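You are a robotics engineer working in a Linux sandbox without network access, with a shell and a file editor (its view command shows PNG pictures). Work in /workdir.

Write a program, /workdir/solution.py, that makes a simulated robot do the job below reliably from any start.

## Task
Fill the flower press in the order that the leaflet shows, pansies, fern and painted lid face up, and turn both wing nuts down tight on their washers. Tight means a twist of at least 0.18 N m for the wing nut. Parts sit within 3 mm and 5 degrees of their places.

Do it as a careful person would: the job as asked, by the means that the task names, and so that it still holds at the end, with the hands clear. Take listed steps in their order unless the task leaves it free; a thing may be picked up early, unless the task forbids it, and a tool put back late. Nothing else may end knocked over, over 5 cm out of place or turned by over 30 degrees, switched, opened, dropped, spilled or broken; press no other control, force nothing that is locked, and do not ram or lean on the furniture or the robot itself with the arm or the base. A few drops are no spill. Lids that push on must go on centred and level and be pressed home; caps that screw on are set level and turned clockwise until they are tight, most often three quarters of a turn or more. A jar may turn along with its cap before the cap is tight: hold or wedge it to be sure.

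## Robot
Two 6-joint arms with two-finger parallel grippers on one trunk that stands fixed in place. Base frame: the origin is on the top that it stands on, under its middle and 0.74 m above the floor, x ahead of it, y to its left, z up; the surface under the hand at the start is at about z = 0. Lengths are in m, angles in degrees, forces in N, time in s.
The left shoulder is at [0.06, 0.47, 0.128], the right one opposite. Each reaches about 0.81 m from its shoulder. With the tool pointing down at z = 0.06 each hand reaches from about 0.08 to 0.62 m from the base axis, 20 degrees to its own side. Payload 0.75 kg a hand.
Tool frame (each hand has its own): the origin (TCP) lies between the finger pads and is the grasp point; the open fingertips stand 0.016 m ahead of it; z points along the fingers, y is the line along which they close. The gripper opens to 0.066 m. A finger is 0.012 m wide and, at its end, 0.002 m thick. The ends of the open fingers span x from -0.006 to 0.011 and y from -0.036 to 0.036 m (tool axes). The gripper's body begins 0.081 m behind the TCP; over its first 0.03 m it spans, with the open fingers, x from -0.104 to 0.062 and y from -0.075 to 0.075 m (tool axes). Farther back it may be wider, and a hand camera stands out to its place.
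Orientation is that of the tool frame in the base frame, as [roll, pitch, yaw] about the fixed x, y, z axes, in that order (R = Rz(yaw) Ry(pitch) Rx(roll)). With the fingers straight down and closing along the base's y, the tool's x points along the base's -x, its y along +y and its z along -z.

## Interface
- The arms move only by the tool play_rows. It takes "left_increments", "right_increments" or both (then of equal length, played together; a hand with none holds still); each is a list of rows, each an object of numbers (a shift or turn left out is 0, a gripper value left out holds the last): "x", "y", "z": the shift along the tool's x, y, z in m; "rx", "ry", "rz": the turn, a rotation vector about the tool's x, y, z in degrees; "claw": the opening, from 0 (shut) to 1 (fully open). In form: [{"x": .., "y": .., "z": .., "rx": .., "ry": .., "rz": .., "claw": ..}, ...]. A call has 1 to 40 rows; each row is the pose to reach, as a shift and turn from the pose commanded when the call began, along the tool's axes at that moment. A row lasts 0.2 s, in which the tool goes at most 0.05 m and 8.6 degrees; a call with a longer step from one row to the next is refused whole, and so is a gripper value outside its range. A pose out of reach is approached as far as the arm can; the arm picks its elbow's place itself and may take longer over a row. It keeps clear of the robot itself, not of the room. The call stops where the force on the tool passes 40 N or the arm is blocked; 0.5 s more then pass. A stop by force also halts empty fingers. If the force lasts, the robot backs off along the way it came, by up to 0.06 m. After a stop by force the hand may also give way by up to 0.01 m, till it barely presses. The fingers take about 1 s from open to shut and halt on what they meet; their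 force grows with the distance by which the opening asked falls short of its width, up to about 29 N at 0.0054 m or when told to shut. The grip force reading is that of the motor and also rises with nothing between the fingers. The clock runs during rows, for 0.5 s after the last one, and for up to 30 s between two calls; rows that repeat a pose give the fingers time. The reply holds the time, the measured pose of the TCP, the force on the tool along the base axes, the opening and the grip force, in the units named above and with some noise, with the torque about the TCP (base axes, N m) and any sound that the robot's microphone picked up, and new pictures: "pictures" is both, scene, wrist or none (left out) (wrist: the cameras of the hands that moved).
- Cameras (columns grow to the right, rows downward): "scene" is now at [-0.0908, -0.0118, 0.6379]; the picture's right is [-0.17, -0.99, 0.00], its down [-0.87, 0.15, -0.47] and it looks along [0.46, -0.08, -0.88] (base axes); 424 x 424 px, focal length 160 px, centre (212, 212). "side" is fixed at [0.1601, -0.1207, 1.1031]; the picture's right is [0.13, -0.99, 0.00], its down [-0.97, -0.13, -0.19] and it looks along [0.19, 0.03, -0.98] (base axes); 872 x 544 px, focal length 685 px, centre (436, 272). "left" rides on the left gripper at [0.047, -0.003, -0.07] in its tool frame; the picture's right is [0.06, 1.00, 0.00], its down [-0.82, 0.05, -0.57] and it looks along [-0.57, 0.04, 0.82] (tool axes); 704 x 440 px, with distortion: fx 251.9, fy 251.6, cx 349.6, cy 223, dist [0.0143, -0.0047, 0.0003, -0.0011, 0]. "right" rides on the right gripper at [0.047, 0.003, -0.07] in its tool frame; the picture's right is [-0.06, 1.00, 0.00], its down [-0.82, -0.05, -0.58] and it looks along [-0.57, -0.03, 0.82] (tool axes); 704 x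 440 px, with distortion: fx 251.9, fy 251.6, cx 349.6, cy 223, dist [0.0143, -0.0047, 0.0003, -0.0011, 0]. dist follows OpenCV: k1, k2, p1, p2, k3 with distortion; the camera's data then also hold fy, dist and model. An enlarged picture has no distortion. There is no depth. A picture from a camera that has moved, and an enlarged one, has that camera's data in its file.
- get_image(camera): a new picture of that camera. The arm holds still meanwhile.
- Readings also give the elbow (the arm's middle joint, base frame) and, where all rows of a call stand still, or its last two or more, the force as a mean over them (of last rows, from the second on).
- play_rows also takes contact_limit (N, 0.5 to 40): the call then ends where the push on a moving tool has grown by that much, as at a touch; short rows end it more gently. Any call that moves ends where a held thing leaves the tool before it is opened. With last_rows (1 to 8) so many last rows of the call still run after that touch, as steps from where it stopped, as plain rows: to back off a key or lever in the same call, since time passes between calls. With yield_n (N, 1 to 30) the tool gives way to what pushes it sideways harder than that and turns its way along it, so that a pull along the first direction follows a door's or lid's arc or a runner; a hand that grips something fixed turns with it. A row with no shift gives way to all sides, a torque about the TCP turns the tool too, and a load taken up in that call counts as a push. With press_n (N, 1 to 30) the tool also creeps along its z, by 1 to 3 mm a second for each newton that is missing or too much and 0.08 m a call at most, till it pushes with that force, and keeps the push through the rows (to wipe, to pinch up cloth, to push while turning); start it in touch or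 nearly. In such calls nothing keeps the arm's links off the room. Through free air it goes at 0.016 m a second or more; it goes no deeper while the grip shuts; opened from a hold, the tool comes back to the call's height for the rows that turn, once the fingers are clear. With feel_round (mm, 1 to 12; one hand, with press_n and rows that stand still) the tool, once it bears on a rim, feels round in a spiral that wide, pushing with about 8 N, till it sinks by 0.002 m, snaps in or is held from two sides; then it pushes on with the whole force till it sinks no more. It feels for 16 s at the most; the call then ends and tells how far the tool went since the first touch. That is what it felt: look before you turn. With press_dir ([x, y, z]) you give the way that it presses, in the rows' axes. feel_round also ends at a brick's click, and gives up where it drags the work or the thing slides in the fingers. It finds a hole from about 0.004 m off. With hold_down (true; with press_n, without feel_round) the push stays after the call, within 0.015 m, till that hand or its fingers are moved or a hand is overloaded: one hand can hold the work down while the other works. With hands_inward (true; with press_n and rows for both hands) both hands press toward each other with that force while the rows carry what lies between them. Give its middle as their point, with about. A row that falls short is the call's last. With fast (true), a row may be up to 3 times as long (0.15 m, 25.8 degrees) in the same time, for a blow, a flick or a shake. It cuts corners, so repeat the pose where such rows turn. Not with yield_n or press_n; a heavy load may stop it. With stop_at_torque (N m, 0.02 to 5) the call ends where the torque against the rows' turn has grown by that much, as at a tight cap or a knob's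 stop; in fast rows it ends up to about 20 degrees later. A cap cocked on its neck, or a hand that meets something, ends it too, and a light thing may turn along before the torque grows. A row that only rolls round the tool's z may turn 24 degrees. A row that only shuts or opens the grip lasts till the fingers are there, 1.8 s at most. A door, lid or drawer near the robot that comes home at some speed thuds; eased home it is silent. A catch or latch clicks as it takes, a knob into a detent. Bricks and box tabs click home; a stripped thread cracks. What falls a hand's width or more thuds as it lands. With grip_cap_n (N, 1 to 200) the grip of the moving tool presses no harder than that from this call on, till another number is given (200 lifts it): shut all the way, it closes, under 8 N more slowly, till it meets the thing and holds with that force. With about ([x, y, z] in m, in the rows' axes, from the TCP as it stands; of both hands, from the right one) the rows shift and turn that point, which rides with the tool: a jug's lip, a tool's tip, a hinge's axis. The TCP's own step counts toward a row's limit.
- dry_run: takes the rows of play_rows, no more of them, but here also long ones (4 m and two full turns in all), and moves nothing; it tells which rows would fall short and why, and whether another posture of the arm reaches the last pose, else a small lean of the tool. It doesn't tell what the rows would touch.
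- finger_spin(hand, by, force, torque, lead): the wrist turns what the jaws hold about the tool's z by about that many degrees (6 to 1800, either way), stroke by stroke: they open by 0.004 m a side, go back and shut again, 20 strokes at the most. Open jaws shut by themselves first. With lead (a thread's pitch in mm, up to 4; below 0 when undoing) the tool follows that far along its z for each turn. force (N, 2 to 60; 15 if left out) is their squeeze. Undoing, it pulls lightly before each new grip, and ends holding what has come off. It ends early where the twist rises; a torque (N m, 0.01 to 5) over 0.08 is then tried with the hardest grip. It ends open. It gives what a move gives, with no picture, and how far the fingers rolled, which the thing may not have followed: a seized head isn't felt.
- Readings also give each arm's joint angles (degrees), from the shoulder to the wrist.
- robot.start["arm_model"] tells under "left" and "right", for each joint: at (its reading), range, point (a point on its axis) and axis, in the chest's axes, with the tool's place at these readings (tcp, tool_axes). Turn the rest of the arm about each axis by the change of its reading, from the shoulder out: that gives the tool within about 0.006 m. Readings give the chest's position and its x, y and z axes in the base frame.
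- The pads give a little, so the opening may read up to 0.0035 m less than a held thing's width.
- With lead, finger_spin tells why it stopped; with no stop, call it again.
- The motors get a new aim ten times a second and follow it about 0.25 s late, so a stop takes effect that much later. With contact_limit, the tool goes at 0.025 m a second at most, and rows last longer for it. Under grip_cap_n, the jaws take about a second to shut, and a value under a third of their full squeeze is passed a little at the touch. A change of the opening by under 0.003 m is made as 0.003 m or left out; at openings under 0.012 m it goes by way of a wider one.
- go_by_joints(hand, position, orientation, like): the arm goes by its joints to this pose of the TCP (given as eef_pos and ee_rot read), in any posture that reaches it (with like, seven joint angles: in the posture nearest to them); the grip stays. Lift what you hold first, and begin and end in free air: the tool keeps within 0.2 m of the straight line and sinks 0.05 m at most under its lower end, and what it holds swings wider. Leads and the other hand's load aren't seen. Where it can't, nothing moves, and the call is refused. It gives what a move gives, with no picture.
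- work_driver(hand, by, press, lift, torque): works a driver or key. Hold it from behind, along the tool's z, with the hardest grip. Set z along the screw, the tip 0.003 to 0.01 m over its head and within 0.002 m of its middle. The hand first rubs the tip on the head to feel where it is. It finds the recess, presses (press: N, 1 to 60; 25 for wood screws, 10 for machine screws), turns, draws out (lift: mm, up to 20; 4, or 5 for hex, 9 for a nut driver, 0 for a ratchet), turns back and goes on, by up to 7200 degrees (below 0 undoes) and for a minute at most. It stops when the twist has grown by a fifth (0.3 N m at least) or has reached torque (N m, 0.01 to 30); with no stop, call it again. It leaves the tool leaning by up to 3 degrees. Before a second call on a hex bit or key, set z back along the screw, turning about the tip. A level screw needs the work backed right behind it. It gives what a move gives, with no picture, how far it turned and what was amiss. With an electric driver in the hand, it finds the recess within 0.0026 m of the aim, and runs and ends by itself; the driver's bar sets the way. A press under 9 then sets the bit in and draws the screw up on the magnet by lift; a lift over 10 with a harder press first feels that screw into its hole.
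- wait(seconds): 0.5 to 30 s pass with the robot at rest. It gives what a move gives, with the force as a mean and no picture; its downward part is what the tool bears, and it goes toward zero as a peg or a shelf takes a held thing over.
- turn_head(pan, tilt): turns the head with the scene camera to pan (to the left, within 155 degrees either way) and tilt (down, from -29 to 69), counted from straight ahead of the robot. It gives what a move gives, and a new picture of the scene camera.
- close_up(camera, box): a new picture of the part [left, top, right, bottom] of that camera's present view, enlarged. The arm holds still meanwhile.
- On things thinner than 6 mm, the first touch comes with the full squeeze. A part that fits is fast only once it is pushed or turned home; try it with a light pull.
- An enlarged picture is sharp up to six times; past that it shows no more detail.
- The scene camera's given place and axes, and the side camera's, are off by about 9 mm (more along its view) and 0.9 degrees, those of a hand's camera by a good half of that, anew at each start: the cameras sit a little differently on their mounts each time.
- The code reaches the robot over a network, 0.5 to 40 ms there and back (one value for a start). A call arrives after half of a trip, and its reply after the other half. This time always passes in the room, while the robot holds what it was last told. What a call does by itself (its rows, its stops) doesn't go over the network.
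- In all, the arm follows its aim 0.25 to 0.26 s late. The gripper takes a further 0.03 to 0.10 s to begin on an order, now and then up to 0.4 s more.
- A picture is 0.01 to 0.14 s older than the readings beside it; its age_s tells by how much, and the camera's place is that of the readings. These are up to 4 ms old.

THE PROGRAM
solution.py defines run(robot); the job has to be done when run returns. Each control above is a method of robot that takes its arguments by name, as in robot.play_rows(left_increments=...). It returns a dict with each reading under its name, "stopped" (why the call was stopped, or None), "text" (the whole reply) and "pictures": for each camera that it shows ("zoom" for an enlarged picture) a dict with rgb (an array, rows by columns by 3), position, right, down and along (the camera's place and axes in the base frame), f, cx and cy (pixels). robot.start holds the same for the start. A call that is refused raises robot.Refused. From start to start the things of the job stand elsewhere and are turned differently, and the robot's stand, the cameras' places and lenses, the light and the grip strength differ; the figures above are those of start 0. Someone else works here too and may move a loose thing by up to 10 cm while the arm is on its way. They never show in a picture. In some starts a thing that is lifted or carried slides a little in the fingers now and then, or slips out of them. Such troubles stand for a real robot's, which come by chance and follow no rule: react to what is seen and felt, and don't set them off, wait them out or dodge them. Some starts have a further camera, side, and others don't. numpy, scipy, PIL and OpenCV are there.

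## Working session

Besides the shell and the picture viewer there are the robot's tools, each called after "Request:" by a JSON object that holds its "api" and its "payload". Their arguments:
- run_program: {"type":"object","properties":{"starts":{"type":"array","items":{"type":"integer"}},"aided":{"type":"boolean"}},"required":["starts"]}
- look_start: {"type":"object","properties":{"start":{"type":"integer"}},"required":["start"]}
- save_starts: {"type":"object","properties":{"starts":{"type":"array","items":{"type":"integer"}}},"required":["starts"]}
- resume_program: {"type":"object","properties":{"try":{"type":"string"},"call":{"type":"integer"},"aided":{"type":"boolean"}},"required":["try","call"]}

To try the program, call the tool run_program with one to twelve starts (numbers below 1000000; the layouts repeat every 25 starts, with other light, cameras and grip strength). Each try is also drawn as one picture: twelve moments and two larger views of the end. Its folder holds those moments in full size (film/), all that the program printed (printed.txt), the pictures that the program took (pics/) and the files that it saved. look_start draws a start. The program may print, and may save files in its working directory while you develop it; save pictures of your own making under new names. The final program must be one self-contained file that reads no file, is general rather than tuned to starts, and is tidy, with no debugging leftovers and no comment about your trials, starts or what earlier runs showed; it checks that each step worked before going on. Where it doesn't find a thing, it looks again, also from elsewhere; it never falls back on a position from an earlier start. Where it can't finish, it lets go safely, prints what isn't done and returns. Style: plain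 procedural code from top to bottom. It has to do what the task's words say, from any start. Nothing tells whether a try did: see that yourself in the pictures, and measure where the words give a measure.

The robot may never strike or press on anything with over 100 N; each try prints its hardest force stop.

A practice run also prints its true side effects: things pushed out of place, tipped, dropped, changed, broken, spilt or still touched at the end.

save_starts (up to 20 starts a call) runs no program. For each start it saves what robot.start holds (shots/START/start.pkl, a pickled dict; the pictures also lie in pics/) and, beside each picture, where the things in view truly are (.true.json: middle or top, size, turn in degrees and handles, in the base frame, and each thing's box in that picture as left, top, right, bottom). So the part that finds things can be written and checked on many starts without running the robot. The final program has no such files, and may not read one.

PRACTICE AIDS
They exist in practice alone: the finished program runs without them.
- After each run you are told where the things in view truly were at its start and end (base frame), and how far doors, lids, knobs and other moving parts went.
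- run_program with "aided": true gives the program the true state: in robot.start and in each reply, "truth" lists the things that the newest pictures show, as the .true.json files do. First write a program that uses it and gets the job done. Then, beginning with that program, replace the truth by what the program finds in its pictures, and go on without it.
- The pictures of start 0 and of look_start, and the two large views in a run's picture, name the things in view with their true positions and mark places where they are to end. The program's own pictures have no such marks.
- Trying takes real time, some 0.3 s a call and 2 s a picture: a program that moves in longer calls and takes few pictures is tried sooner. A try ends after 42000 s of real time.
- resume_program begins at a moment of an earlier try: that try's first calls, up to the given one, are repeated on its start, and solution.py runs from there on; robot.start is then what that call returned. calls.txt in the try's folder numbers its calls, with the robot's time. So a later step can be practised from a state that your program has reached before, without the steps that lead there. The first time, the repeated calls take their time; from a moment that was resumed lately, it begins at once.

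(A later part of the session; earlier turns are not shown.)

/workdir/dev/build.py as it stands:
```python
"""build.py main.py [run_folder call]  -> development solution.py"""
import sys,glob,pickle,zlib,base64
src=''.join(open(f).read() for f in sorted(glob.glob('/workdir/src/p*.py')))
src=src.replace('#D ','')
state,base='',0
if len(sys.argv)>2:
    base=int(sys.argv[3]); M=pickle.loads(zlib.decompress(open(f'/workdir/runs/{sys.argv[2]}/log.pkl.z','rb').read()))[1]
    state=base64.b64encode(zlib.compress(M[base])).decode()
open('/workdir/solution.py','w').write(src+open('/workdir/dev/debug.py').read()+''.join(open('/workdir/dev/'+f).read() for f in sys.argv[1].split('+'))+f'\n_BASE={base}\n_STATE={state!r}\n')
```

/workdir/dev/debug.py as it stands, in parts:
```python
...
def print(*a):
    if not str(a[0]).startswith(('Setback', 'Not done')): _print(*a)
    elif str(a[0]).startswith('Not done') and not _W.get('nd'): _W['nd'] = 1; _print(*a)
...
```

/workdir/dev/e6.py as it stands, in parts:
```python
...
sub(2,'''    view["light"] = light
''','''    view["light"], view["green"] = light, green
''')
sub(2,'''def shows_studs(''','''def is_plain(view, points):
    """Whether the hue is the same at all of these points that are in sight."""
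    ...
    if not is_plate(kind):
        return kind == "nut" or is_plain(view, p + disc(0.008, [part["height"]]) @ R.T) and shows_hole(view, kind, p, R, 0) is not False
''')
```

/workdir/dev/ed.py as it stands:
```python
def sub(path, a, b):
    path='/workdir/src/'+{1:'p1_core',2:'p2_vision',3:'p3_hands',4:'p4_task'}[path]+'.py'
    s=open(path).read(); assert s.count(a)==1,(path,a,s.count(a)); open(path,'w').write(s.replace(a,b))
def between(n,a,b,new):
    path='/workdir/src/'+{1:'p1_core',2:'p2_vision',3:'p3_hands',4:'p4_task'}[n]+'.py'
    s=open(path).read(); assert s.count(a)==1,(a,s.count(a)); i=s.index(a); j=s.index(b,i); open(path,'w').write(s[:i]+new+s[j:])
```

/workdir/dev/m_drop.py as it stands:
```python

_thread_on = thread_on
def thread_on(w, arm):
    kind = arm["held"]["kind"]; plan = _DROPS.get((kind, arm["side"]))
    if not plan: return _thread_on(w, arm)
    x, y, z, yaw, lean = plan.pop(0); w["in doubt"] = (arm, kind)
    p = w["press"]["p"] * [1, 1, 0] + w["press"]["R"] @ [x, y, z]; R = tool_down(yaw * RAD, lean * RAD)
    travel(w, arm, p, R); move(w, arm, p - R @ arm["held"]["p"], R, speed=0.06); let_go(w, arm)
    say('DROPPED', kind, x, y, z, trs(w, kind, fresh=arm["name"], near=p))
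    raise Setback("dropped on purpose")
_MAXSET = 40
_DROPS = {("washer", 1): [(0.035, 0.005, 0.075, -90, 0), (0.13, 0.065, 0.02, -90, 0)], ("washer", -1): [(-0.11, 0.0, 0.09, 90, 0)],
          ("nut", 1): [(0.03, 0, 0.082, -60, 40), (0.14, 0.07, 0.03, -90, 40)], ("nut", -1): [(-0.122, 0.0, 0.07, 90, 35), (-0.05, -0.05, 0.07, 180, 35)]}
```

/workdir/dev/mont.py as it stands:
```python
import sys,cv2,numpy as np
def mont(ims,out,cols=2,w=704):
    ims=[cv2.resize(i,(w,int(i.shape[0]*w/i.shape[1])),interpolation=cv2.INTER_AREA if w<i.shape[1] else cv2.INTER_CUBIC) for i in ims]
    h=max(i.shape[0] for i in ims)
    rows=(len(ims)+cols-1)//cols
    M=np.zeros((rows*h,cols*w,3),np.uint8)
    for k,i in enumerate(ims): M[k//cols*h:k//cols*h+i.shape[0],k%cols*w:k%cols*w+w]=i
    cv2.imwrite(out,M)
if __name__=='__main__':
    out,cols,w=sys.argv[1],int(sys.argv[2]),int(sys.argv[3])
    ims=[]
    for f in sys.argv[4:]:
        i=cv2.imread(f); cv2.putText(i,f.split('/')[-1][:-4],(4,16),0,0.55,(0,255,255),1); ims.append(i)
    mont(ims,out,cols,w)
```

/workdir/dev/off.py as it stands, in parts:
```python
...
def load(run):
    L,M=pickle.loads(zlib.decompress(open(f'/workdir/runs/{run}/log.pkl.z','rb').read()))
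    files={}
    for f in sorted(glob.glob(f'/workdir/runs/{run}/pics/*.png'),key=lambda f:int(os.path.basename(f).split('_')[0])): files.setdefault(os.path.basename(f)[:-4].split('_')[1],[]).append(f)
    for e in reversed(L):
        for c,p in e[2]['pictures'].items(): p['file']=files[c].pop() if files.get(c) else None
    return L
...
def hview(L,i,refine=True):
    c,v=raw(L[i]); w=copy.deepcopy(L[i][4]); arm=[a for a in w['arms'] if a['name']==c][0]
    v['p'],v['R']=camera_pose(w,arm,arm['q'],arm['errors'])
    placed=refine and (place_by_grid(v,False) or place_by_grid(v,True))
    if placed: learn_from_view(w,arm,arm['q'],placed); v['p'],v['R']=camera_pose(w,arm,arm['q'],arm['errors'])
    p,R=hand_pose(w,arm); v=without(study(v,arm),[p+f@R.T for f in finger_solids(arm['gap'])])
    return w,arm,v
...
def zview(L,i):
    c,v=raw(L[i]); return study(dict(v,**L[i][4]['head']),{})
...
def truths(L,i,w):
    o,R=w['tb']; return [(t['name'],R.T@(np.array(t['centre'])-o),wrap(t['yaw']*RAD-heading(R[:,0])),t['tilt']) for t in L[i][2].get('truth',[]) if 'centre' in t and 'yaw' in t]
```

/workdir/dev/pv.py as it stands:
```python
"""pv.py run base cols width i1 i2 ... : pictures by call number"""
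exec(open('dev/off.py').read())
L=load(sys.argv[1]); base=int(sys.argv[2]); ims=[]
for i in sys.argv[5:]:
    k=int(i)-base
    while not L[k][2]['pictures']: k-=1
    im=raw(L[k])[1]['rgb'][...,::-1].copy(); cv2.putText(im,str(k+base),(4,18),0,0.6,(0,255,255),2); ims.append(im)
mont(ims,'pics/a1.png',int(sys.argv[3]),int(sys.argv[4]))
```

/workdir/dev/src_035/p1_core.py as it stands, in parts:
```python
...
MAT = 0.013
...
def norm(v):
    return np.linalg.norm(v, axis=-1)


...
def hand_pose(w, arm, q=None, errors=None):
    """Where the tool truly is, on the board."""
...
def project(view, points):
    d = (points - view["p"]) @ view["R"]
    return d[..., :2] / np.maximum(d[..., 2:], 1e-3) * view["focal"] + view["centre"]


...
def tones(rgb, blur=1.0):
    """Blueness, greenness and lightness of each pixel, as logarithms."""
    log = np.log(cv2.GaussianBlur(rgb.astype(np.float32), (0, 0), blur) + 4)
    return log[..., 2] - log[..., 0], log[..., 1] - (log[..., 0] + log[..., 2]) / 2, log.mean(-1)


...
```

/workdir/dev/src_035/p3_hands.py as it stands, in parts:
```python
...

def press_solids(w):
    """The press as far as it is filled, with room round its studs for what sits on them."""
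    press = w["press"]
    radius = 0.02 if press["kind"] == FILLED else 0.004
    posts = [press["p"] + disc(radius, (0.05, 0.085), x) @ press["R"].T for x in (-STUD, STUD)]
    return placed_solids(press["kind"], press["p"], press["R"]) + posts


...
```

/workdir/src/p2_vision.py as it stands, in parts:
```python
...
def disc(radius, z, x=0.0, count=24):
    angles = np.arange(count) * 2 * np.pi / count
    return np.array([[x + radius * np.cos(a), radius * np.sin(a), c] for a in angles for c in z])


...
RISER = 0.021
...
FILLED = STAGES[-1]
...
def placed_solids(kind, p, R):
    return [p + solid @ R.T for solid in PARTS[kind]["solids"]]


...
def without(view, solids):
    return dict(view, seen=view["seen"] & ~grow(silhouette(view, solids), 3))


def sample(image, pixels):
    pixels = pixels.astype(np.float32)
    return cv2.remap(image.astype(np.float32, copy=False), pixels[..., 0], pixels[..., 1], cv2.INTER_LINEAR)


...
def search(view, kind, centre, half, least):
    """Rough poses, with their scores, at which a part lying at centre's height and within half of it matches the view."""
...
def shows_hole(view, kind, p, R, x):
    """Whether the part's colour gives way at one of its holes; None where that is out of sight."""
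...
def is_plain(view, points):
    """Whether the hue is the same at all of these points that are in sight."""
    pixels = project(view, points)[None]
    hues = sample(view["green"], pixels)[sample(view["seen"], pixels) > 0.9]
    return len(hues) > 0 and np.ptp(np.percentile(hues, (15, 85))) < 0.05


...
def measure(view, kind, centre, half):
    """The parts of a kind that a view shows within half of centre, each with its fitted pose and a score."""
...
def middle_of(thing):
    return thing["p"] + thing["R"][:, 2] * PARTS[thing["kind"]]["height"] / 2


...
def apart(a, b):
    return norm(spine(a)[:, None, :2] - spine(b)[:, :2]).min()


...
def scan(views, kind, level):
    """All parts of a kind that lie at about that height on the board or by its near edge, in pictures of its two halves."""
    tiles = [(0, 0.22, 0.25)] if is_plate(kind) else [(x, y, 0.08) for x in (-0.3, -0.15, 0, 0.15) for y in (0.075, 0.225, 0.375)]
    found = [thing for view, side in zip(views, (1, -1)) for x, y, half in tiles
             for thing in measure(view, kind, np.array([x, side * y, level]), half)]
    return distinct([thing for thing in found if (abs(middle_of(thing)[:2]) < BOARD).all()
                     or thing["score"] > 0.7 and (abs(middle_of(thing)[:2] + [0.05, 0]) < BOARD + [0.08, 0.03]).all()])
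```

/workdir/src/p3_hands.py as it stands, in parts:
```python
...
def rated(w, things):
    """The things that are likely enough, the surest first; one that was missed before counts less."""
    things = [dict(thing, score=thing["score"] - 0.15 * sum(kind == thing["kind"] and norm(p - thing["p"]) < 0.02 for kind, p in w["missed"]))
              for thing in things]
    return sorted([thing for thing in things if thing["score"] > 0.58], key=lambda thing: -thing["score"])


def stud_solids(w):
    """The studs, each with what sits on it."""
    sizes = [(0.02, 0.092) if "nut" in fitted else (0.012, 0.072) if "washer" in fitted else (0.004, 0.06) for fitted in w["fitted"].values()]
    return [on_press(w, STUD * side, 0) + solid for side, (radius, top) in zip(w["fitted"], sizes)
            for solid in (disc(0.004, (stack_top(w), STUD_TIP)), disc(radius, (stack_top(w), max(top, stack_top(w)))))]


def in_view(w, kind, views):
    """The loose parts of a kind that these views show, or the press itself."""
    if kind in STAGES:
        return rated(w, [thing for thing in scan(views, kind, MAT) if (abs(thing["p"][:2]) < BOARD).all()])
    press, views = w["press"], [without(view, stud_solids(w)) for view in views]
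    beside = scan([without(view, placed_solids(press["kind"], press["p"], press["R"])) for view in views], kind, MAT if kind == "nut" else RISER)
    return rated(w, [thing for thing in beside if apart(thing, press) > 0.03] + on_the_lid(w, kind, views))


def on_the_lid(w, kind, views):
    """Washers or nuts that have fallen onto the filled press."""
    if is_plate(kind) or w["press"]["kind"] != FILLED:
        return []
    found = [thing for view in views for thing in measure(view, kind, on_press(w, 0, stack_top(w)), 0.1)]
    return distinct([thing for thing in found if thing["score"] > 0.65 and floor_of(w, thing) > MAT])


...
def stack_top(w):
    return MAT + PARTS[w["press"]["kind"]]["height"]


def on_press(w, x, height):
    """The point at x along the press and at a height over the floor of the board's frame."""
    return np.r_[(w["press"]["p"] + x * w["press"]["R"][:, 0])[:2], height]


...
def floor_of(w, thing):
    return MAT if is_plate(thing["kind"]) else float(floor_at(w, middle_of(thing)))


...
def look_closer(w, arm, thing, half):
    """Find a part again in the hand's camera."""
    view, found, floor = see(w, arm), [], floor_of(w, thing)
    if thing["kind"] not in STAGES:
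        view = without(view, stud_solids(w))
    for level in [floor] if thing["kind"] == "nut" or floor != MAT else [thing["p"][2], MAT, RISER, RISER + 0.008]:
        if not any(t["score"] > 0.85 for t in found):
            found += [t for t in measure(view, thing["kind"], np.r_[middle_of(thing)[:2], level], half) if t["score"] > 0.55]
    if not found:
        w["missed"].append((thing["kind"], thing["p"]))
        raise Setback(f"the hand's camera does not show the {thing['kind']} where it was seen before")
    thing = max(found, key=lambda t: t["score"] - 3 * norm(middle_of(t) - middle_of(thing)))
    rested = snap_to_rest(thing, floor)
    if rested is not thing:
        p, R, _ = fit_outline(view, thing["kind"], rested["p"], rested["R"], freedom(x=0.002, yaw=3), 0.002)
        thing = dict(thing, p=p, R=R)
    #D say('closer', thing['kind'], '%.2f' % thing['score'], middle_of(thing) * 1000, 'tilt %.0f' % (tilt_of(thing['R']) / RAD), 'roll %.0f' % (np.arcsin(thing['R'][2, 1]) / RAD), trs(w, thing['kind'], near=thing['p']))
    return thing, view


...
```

```bash
cd /workdir && cat dev/debug.py dev/t57.py; grep -n "^\[65[0-9]\]\|^\[66[0-9]\]" runs/038_start15/dbg.txt | head -30; sed -n 1,5p runs/038_start15/calls.txt
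```

```text
# ======== development wrapper (not part of the final program)
import pickle as _pk, copy as _cp, base64 as _b64, zlib as _zl, traceback as _tb, sys as _sys, time as _time
np.set_printoptions(precision=1, suppress=True, linewidth=200)
_LOG = []; _W = {}; _MARK = {}; _TXT = []; _MAXSET = 12
class _Rob:
    def __init__(s, r):
        s._r = r; s.start = r.start; s.Refused = r.Refused; s.truth = r.start.get('truth'); s.last = r.start
        s._keep('start', {}, r.start)
    def _keep(s, name, kw, rep):
        q = dict(rep); q['pictures'] = {c: {k: v for k, v in p.items() if k != 'rgb'} for c, p in rep.get('pictures', {}).items()}
        f = _sys._getframe(); st = []
        while f and len(st) < 12:
            st.append(f.f_code.co_name); f = f.f_back
        ws = _W.get('w')
        snap = _cp.deepcopy({k: v for k, v in ws.items() if k not in ('robot', 'head', 'maps', 'views')}) if ws and q['pictures'] else None
        if snap and 'head' in ws: snap['head'] = {k: ws['head'][k] for k in 'pR'}
        _LOG.append((name, kw, q, st[2:], snap))
    def __getattr__(s, name):
        def call(**kw):
            rep = getattr(s._r, name)(**kw); s._keep(name, kw, rep)
            if rep.get('truth') and rep.get('pictures'): s.truth = rep['truth']
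            if 'time_s' in rep: s.last = rep
            if rep.get('stopped'): say('STOPPED', _LOG[-1][3][:5], rep['stopped'][:90])
            if rep.get('sound'): say('SOUND', rep['sound'])
            return rep
        return call
def mark(w, name):
    take_readings(w, w['robot'].wait(seconds=0.5))
    n = len(_LOG) - 1 + _BASE
    _MARK[n] = _pk.dumps({k: (dict(v, rgb=v['rgb'] * 0) if k == 'head' else v) for k, v in w.items() if k not in ('robot', 'views', 'maps')})
    say('MARK next:', name, 't=%.0f cpu=%.0f' % (w['robot'].last['time_s'], _time.process_time()))
def say(*a): _TXT.append('[%d] ' % (len(_LOG) - 1 + _BASE) + ' '.join(map(str, a)))
def run(robot):
    r = _Rob(robot)
    try:
        if _STATE:
            w = _pk.loads(_zl.decompress(_b64.b64decode(_STATE))); w.setdefault('making way', 0); w['robot'] = r; w['setbacks'] = 0
        else:
            w = make_world(r)
        _W['w'] = w
        if r.truth: true_board(w)
        main(w, bool(_STATE))
    except Exception:
        print(_tb.format_exc()[-900:]); say(_tb.format_exc())
    finally:
        print('calls', len(_LOG), 'cpu %.0f' % _time.process_time(), 'setbacks', _W['w'].get('setbacks', 0))
        open('dbg.txt', 'w').write('\n'.join(_TXT) + '\n')
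        open('log.pkl.z', 'wb').write(_zl.compress(_pk.dumps((_LOG, _MARK))))
def main(w, resumed): do_job(w)
_print = print
def print(*a):
    if not str(a[0]).startswith(('Setback', 'Not done')): _print(*a)
    elif str(a[0]).startswith('Not done') and not _W.get('nd'): _W['nd'] = 1; _print(*a)
def true_board(w):
    if 'tb' not in w:
        T = w['robot'].start['truth']
        ys = {'felt': (0.408, -0.156), 'corr': (0.324, 0.156, -0.408), 'fern': (0.24,), 'pans': (-0.24,), 'pain': (-0.324,)}
        b = [t for t in T if 'project board' in t['name']][0]
        A, B = [], []
        for t in T:
            if t['name'][:4] in ys and 'centre' in t:
                y = min(ys[t['name'][:4]], key=lambda y: abs(y - t['centre'][1] + b['centre'][1]))
                A.append(y); B.append(t['centre'][:2])
        c = np.polyfit(A, np.array(B), 1)
        R = rot_z(np.arctan2(-c[0, 0], c[0, 1]))
        w['tb'] = (np.r_[c[1], 0] - 0.02 * R[:, 0], R)
    return w['tb']
def tru(w, name, fresh=None):
    if not w['robot'].truth: return []
    name = 'press base' if name in STAGES else dict(pansies='pansy', nut='wing nut', lid='press lid', card='corr').get(name, name)
    if fresh: w['robot'].get_image(camera=fresh)
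    o, R = true_board(w)
    return [(R.T @ (np.array(t['centre']) - o), wrap(t['yaw'] * RAD - heading(R[:, 0])), t['tilt']) for t in w['robot'].truth if name in t['name'] and 'centre' in t and 'yaw' in t]
def trs(w, name, fresh=None, near=None):
    T = tru(w, name, fresh)
    if near is not None: T = sorted(T, key=lambda t: norm(t[0] - near))[:1]
    return '| ' + ' '.join('%s y%.0f t%s' % (p * 1000, y / RAD, t) for p, y, t in T)
def hs(w, a):
    p, R = hand_pose(w, a); r = w['robot'].last; n = a['name']
    return '%s p%s yaw%.1f z%s gap%.1f gf%.1f F%s T%s' % (n[0], p * 1000, heading(-R[:, 0]) / RAD, R[:2, 2] / RAD, r[n + '_finger_gap'] * 1000, r[n + '_grip_force'], np.array(r[n + '_wrist_force']), r[n + '_ft_torque'])
def nutstate(w, a, label):
    r = w['robot']; r.truth = r.last.get('truth') or r.truth
    say(label, hs(w, a), 'q5 %.0f' % (a['q'][5] / RAD), trs(w, 'nut', near=hand_pose(w, a)[0]), trs(w, 'base'))
"""small parts found in logged surveys vs truth"""
exec(open('dev/off.py').read())
for run in sys.argv[1:]:
    L=load(run); idx=[i for i,e in enumerate(L) if e[0]=='close_up' and 'survey' in e[3]]
    pairs=[(a,b) for a,b in zip(idx,idx[1:]) if b==a+1 and 'p' in L[a][4]['press']]
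    fill=[p for p in pairs if L[p[0]][4]['press']['kind']==FILLED]
    for a,b in pairs[:1]+fill[:7]:
        w=copy.deepcopy(L[a][4]); w['missed']=[]; views=[zview(L,a),zview(L,b)]; T=truths(L,a,w)+truths(L,b,w); out=[]; t0=time.time()
        for kind,name in (('washer','washer'),('nut','wing nut')):
            for t in in_view(w,kind,views):
                d=min([norm((x[1]-middle_of(t))[:2]) for x in T if name in x[0]] or [1])
                out.append('%s%.2f%s%s'%(kind[0],t['score'],'' if d<0.008 else ' FALSE%s'%(middle_of(t)*1000),'' if floor_of(w,t)==MAT else ' floor %.0f'%(floor_of(w,t)*1000)))
        print(run,a,[len(f) for f in w['fitted'].values()],out,'%.0fs'%(time.time()-t0))
61:[656] press ['0.91'] [-142.6   92.4   13. ] 89.6 | [-144.2   91.5   50. ] y90 t0
62:[656] located washer [('0.90', array([-149.3,  -21.3]))]
63:[660] SETBACK the hand's camera does not show the washer where it was seen before
64:[669] press ['0.91'] [-142.6   92.4   13. ] 89.6 | [-144.2   91.5   50. ] y90 t0
65:[669] located washer [('0.75', array([-149.3,  -21.2]))]
1 3.2 s play_rows
2 4.0 s go_by_joints
3 6.5 s play_rows
4 7.2 s go_by_joints
5 8.3 s turn_head
```

```bash
cd /workdir && cat > dev/t60.py <<'E'
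exec(open('dev/off.py').read())
L=load('038_start15'); base=485
i=660-base
w,arm,v=hview(L,i)
print(arm['name'],hand_pose(w,arm)[0]*1000, w['press']['p']*1000)
v2=without(v,stud_solids(w))
c=np.array([-0.1446,-0.0205,MAT])
for vv in (v,v2):
  print([(round(s,2),p*1000) for s,p,R in search(vv,'washer',c,0.06,0.3)[:4]])
  print([(t['score'],t['p']*1000) for t in measure(vv,'washer',c,0.06)])
im=v['rgb'][...,::-1].copy(); im2=im.copy(); im2[~v2['seen']]//=3
cv2.imwrite('pics/a1.png',np.vstack([im,im2]))
E
python3 dev/t60.py
```

```text
right [-150.7  -32.1  116.8] [-142.6   92.4   13. ]
[(np.float32(0.57), array([-144.6,  -20.5,   13. ]))]
[]
[(np.float32(0.57), array([-144.6,  -20.5,   13. ]))]
[]
```

View /workdir/pics/a1.png

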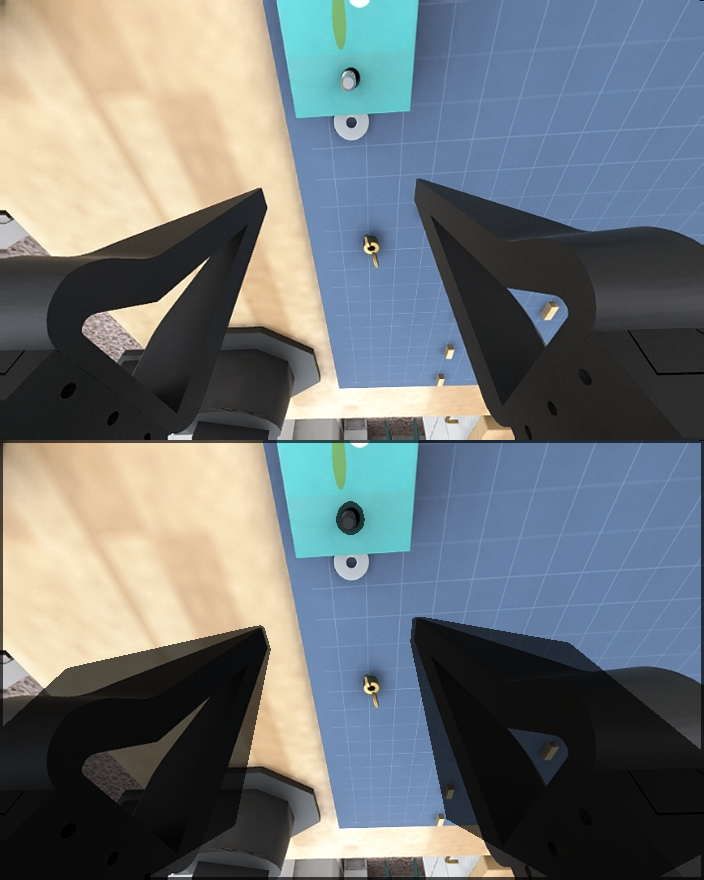

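```bash
cd /workdir && python3 dev/pv.py 038_start15 485 2 700 719 819 848 535
```

```text
(no output)
```

View /workdir/pics/a1.png

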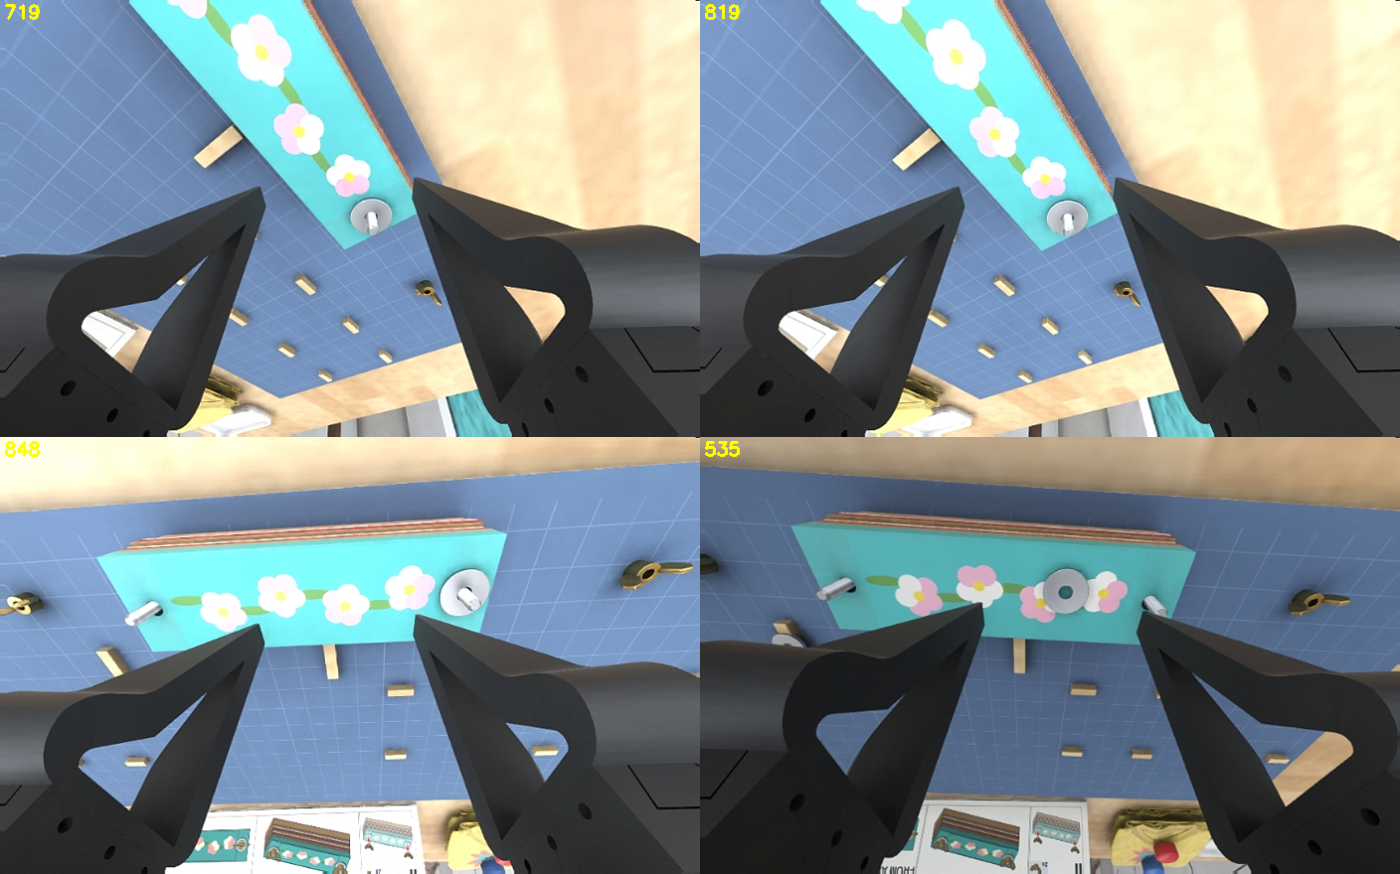

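```bash
cd /workdir && cat > dev/t61.py <<'E'
"""washer candidates on the lid: eye colour"""
exec(open('dev/off.py').read())
_g=is_genuine
def is_genuine(view,kind,p,R): return True
def feats(v,t):
    b=tones(v['rgb'],0.7)[0]; p,R=t['p'],t['R']
    eye,face=(project(v,p+disc(r,[0.003])@R.T)[None] for r in (0.0015,0.008))
    return np.percentile(sample(b,eye),25)-np.median(sample(b,face)), sample(v['seen'],eye).min(), sample(v['seen'],face).mean(), _g(v,'washer',p,R)
for run in sys.argv[1:]:
    L=load(run); n=0
    for i,e in enumerate(L):
        if not e[2]['pictures'] or not e[4] or e[4]['press'].get('kind')!=FILLED or 'p' not in e[4]['press']: continue
        if e[0]=='close_up' and 'survey' in e[3]:
            w=copy.deepcopy(e[4]); v=zview(L,i); tag='head'
        elif e[0]=='get_image' and ('locate' in e[3] or 'look_closer' in e[3]):
            w,arm,v=hview(L,i); tag='hand'
        else: continue
        n+=1
        if n>36: break
        T=[x for x in truths(L,i,w) if 'washer' in x[0]]
        v=without(v,stud_solids(w)); out=[]
        for t in measure(v,'washer',on_press(w,0,stack_top(w)),0.1):
            if t['score']>0.55 and floor_of(w,t)>MAT:
                d=min([norm((x[1]-middle_of(t))[:2]) for x in T] or [1]); f=feats(v,t)
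                out.append('%s%.2f eye%.2f s%.0f,%.1f %s'%('TRUE ' if d<0.005 else '',t['score'],f[0],f[1],f[2],'G' if f[3] else ''))
        if out: print(run,i,tag,out)
E
python3 dev/t61.py 038_start15 035_start16 2>&1 | cut -c1-220
```

```text
038_start15 4 head ['0.89 eye-0.37 s1,1.0 ', '0.88 eye-0.38 s1,1.0 ', '0.88 eye-0.39 s1,1.0 ', '0.88 eye-0.41 s1,1.0 ']
038_start15 5 head ['0.87 eye-0.43 s1,1.0 ']
038_start15 33 head ['0.87 eye-0.39 s1,1.0 ', '0.87 eye-0.42 s1,1.0 ', '0.71 eye-0.43 s1,1.0 ', '0.71 eye-0.41 s1,1.0 ', 'TRUE 0.66 eye0.33 s1,1.0 G']
038_start15 34 head ['0.87 eye-0.43 s1,1.0 ']
038_start15 45 head ['0.87 eye-0.41 s1,1.0 ', '0.87 eye-0.42 s1,1.0 ', '0.73 eye-0.41 s1,1.0 ', '0.71 eye-0.41 s1,1.0 ', 'TRUE 0.66 eye0.33 s1,1.0 G']
038_start15 46 head ['0.88 eye-0.44 s1,1.0 ']
038_start15 50 hand ['TRUE 0.75 eye0.64 s1,1.0 G', '0.56 eye-0.80 s1,0.6 ']
038_start15 55 hand ['TRUE 0.76 eye0.63 s1,1.0 G']
038_start15 71 head ['0.89 eye-0.37 s1,1.0 ', '0.88 eye-0.41 s1,1.0 ', '0.87 eye-0.40 s1,1.0 ', '0.86 eye-0.41 s1,1.0 ']
038_start15 72 head ['0.88 eye-0.43 s1,1.0 ']
038_start15 83 head ['0.89 eye-0.38 s1,1.0 ', '0.88 eye-0.42 s1,1.0 ', '0.87 eye-0.41 s1,1.0 ', '0.86 eye-0.39 s1,1.0 ']
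038_start15 84 head ['0.87 eye-0.43 s1,1.0 ']
038_start15 129 head ['0.89 eye-0.37 s1,1.0 ', '0.89 eye-0.40 s1,1.0 ', '0.88 eye-0.42 s1,1.0 ', '0.86 eye-0.40 s1,1.0 ']
038_start15 130 head ['0.87 eye-0.42 s1,1.0 ']
038_start15 158 head ['0.90 eye-0.39 s1,1.0 ', '0.88 eye-0.37 s1,1.0 ', '0.88 eye-0.43 s1,1.0 ', '0.86 eye-0.39 s1,1.0 ']
038_start15 159 head ['0.88 eye-0.42 s1,1.0 ']
038_start15 170 head ['0.90 eye-0.38 s1,1.0 ', '0.89 eye-0.36 s1,1.0 ', '0.88 eye-0.43 s1,1.0 ', '0.84 eye-0.40 s1,1.0 ']
038_start15 171 head ['0.87 eye-0.41 s1,1.0 ']
038_start15 183 head ['0.89 eye-0.37 s1,1.0 ', '0.88 eye-0.41 s1,1.0 ', '0.88 eye-0.42 s1,1.0 ', '0.86 eye-0.41 s1,1.0 ']
038_start15 184 head ['0.87 eye-0.42 s1,1.0 ']
038_start15 196 head ['0.89 eye-0.40 s1,1.0 ', '0.88 eye-0.38 s1,1.0 ', '0.88 eye-0.42 s1,1.0 ', '0.85 eye-0.40 s1,1.0 ']
038_start15 197 head ['0.88 eye-0.41 s1,1.0 ']
038_start15 209 head ['0.90 eye-0.36 s1,1.0 ', '0.89 eye-0.39 s1,1.0 ', '0.88 eye-0.43 s1,1.0 ', '0.87 eye-0.39 s1,1.0 ']
038_start15 210 head ['0.88 eye-0.41 s1,1.0 ']
038_start15 213 hand ['0.56 eye-0.70 s0,0.5 ']
038_start15 218 hand ['0.81 eye-0.37 s1,1.0 ', '0.81 eye-0.37 s1,1.0 ', '0.80 eye-0.37 s1,1.0 ']
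038_start15 223 hand ['0.85 eye-0.24 s1,1.0 ', '0.83 eye-0.31 s1,1.0 ', '0.82 eye-0.33 s1,1.0 ', '0.76 eye-0.38 s0,0.7 ']
035_start16 554 head ['0.75 eye-0.48 s1,1.0 ', '0.75 eye-0.48 s1,1.0 ', '0.73 eye-0.54 s1,1.0 ', '0.72 eye-0.45 s1,1.0 ']
035_start16 592 head ['0.75 eye-0.48 s1,1.0 ', '0.75 eye-0.48 s1,1.0 ', '0.72 eye-0.45 s1,1.0 ', '0.71 eye-0.54 s1,1.0 ']
035_start16 630 head ['0.75 eye-0.48 s1,1.0 ', '0.75 eye-0.48 s1,1.0 ', '0.72 eye-0.45 s1,1.0 ', '0.71 eye-0.54 s1,1.0 ']
035_start16 635 hand ['0.91 eye-0.28 s0,0.5 G', '0.86 eye-0.25 s1,0.8 ', '0.84 eye-0.33 s1,1.0 ']
035_start16 671 head ['0.78 eye-0.59 s0,0.6 G', '0.76 eye-0.45 s1,1.0 ', '0.74 eye-0.46 s1,1.0 ', '0.73 eye-0.52 s1,1.0 ']
035_start16 784 head ['0.81 eye-0.59 s0,0.6 G', '0.76 eye-0.44 s1,1.0 ', '0.74 eye-0.50 s1,1.0 ', '0.73 eye-0.47 s1,1.0 ']
035_start16 816 head ['0.75 eye-0.50 s1,1.0 ', '0.72 eye-0.47 s1,1.0 ', '0.71 eye-0.59 s1,0.7 ', '0.65 eye-0.49 s1,1.0 ']
035_start16 827 head ['0.74 eye-0.50 s1,1.0 ', '0.72 eye-0.48 s1,1.0 ', '0.70 eye-0.59 s1,0.7 ', '0.66 eye-0.51 s1,1.0 ']
035_start16 831 hand ['0.74 eye-0.62 s0,0.5 ', '0.65 eye-0.63 s1,0.8 ', '0.65 eye-0.54 s1,1.0 ']
035_start16 841 hand ['0.81 eye-0.36 s1,1.0 ', '0.80 eye-0.37 s1,1.0 ', '0.77 eye-0.40 s1,1.0 ']
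035_start16 846 hand ['0.74 eye-0.16 s1,1.0 ', '0.71 eye-0.17 s1,1.0 ']
035_start16 851 hand ['0.79 eye-0.41 s1,1.0 ', '0.78 eye-0.40 s1,1.0 ', '0.76 eye-0.55 s0,0.5 ', '0.71 eye-0.42 s1,1.0 ']
035_start16 864 head ['0.75 eye-0.50 s1,1.0 ', '0.73 eye-0.47 s1,1.0 ', '0.71 eye-0.59 s1,0.7 ', '0.65 eye-0.49 s1,1.0 ']
035_start16 868 hand ['0.60 eye-0.55 s1,1.0 ', '0.58 eye-0.74 s1,0.7 ', '0.58 eye-0.63 s1,1.0 ']
035_start16 887 head ['0.74 eye-0.50 s1,1.0 ', '0.73 eye-0.46 s1,1.0 ', '0.72 eye-0.59 s1,0.7 ', '0.65 eye-0.49 s1,1.0 ']
035_start16 891 hand ['0.60 eye-0.55 s1,1.0 ', '0.58 eye-0.73 s1,0.7 ', '0.57 eye-0.64 s1,1.0 ']
```

```bash
cd /workdir && cat dev/ed.py && cat > /tmp/e.py <<'E'
import sys; sys.path.insert(0,'/workdir/dev')
from ed import *
between(2,'def is_plain(view','def shows_studs','''def is_flower(view, p):
    """Whether what looks like a washer is a flower of the lid's painting, with a yellow eye."""
    eye, petals, paint = (project(view, p + disc(radius, [0.003]))[None] for radius in (0.0015, 0.008, 0.016))
    yellow = np.percentile(sample(view["blue"], eye), 25) < np.median(sample(view["blue"], petals)) - 0.05
    return yellow and sample(view["colours"]["teal"], paint).mean() > 0.15


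''')
sub(2,'view["light"], view["green"] = light, green','view["light"], view["blue"] = light, blue')
sub(2,'''return kind == "nut" or is_plain(view, p + disc(0.008, [part["height"]]) @ R.T) and shows_hole(view, kind, p, R, 0) is not False''','''return kind == "nut" or (not is_flower(view, p) and shows_hole(view, kind, p, R, 0) is not False)''')
sub(3,'''        view = without(view, stud_solids(w))
    for level''','''        view = without(view, stud_solids(w) + press_solids(w) * (floor <= MAT))
    for level''')
sub(3,'''def in_view(w, kind, views):''','''def press_solids(w):
    return placed_solids(w["press"]["kind"], w["press"]["p"], w["press"]["R"])


def in_view(w, kind, views):''')
sub(3,'''    press, views = w["press"], [without(view, stud_solids(w)) for view in views]
    beside = scan([without(view, placed_solids(press["kind"], press["p"], press["R"])) for view in views], kind, MAT if kind == "nut" else RISER)
    return rated(w, [thing for thing in beside if apart(thing, press) > 0.03] + on_the_lid(w, kind, views))''','''    views = [without(view, stud_solids(w)) for view in views]
    beside = scan([without(view, press_solids(w)) for view in views], kind, MAT if kind == "nut" else RISER)
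    return rated(w, [thing for thing in beside if apart(thing, w["press"]) > 0.03] + on_the_lid(w, kind, views))''')
E
python3 /tmp/e.py && python3 dev/t61.py 038_start15 035_start16 2>&1 | grep " G'" | cut -c1-200; python3 dev/t57.py 035_start16 031_start7 031_start8 035_start13
```

```text
def sub(path, a, b):
    path='/workdir/src/'+{1:'p1_core',2:'p2_vision',3:'p3_hands',4:'p4_task'}[path]+'.py'
    s=open(path).read(); assert s.count(a)==1,(path,a,s.count(a)); open(path,'w').write(s.replace(a,b))
def between(n,a,b,new):
    path='/workdir/src/'+{1:'p1_core',2:'p2_vision',3:'p3_hands',4:'p4_task'}[n]+'.py'
    s=open(path).read(); assert s.count(a)==1,(a,s.count(a)); i=s.index(a); j=s.index(b,i); open(path,'w').write(s[:i]+new+s[j:])
038_start15 33 head ['0.87 eye-0.39 s1,1.0 ', '0.87 eye-0.42 s1,1.0 ', '0.71 eye-0.43 s1,1.0 ', '0.71 eye-0.41 s1,1.0 ', 'TRUE 0.66 eye0.33 s1,1.0 G']
038_start15 45 head ['0.87 eye-0.41 s1,1.0 ', '0.87 eye-0.42 s1,1.0 ', '0.73 eye-0.41 s1,1.0 ', '0.71 eye-0.41 s1,1.0 ', 'TRUE 0.66 eye0.33 s1,1.0 G']
038_start15 50 hand ['TRUE 0.75 eye0.64 s1,1.0 G', '0.56 eye-0.80 s1,0.6 ']
038_start15 55 hand ['TRUE 0.76 eye0.63 s1,1.0 G']
035_start16 74 [0, 0] ['w0.88', 'w0.86', 'n0.89', 'n0.77'] 3s
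035_start16 554 [0, 0] ['w0.88', 'w0.86', 'n0.80', 'n0.76'] 3s
035_start16 592 [1, 0] ['w0.86', 'n0.79', 'n0.76'] 3s
035_start16 630 [1, 1] ['n0.80', 'n0.76'] 2s
035_start16 671 [2, 1] ['n0.76'] 2s
035_start16 784 [3, 1] ['n0.76'] 2s
035_start16 816 [3, 1] ['n0.88 floor 70'] 2s
035_start16 827 [3, 1] ['n0.89 floor 70'] 2s
031_start7 75 [0, 0] ['w0.89', 'w0.85', 'n0.91', 'n0.70'] 5s
031_start7 444 [0, 0] ['w0.90', 'w0.85', 'n0.81', 'n0.72'] 4s
031_start7 482 [1, 0] ['w0.90', 'n0.80', 'n0.72'] 4s
031_start7 526 [1, 1] ['n0.80', 'n0.71'] 3s
031_start7 562 [2, 1] ['n0.70'] 3s
031_start7 674 [3, 1] ['n0.69'] 3s
031_start7 709 [3, 2] [] 2s
031_start7 807 [3, 3] [] 3s
031_start8 76 [0, 0] ['w0.85', 'w0.80', 'n0.76', 'n0.74'] 2s
031_start8 528 [0, 0] ['w0.85', 'w0.80', 'n0.74'] 3s
031_start8 567 [1, 0] ['w0.85', 'n0.76'] 3s
031_start8 604 [1, 1] ['n0.74'] 3s
031_start8 648 [1, 1] ['n0.76'] 3s
031_start8 690 [2, 1] [] 3s
031_start8 862 [3, 1] [] 3s
031_start8 904 [3, 2] [] 3s
035_start13 74 [0, 0] ['w0.81', 'w0.81', 'n0.90'] 3s
035_start13 434 [0, 0] ['w0.82', 'w0.81', 'n0.81'] 4s
035_start13 478 [1, 0] ['w0.83', 'n0.80'] 4s
035_start13 533 [1, 1] ['n0.81'] 3s
035_start13 585 [2, 1] [] 3s
035_start13 691 [3, 1] ['n0.60'] 3s
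035_start13 727 [3, 2] [] 3s
035_start13 827 [3, 3] [] 3s
```

```bash
cd /workdir && sed -i 's/^_MAXSET = 40/_MAXSET = 26/' dev/m_drop.py && python3 dev/build.py m0.py+m_drop.py 035_start15 485 && python3 -c "import ast;ast.parse(open('solution.py').read())"
```

```text
(no output)
```

Request:
{"api": "resume_program", "payload": {"try": "035_start15", "call": 485, "aided": true}}

```text
start 15: the program ran to its end; ended at 3154 s after 1136 calls; force stops 0; side effects: none; picture: runs/039_start15/film.png
truly, at the start (base frame, m): flower press base middle [0.443, -0.094, 0.05], turned 69.0 degrees; corrugated card middle [0.399, 0.064, 0.023], turned -180.0 degrees; pansy blotter middle [0.4, -0.332, 0.023], turned -180.0 degrees; felt pad middle [0.4, -0.248, 0.023], turned -180.0 degrees; corrugated card middle [0.399, 0.232, 0.023], turned -180.0 degrees; fern blotter middle [0.399, 0.148, 0.023], turned -180.0 degrees; felt pad middle [0.398, 0.316, 0.023], turned -180.0 degrees; corrugated card middle [0.401, -0.5, 0.023], turned -180.0 degrees; painted press lid middle [0.4, -0.416, 0.027], turned -180.0 degrees; thick washer middle [0.309, 0.003, 0.023], turned 90.0 degrees; thick washer middle [0.31, -0.187, 0.023], turned 90.0 degrees; wing nut middle [0.231, 0.077, 0.02], turned -77.0 degrees; wing nut middle [0.314, -0.032, 0.02], turned -18.0 degrees; flower press project board middle [0.38, -0.092, 0.011], turned -90.0 degrees; flower press leaflet middle [0.702, -0.101, 0.133], turned -88.0 degrees; red cloth weight middle [0.663, 0.238, 0.05], turned 90.0 degrees
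truly, at the end (base frame, m): flower press base middle [0.234, -0.022, 0.05], turned 90.0 degrees; corrugated card middle [0.234, -0.023, 0.032], turned -90.0 degrees; pansy blotter middle [0.233, -0.022, 0.036], turned -90.0 degrees; felt pad middle [0.233, -0.022, 0.04], turned -90.0 degrees; corrugated card middle [0.234, -0.023, 0.044], turned -90.0 degrees; fern blotter middle [0.235, -0.023, 0.048], turned -90.0 degrees; felt pad middle [0.235, -0.022, 0.052], turned 90.0 degrees; corrugated card middle [0.235, -0.022, 0.056], turned -90.0 degrees; painted press lid middle [0.235, -0.022, 0.064], turned -90.0 degrees; thick washer middle [0.233, 0.058, 0.071], turned -100.0 degrees; thick washer middle [0.234, -0.102, 0.071], turned 23.0 degrees; wing nut middle [0.234, 0.058, 0.083], turned 106.0 degrees; wing nut middle [0.234, -0.102, 0.083], turned -22.0 degrees; dress form middle [0.65, 0.62, 0.424], turned to -0.0 degrees (shut 0.0, open 360.0)
truly, parts that move: dress form turns from 0 (shut) to 360 (open) degrees: -0 at the start, -0 to -0 on the way, -0 at the end
calls 1137 cpu 374 setbacks 16
```

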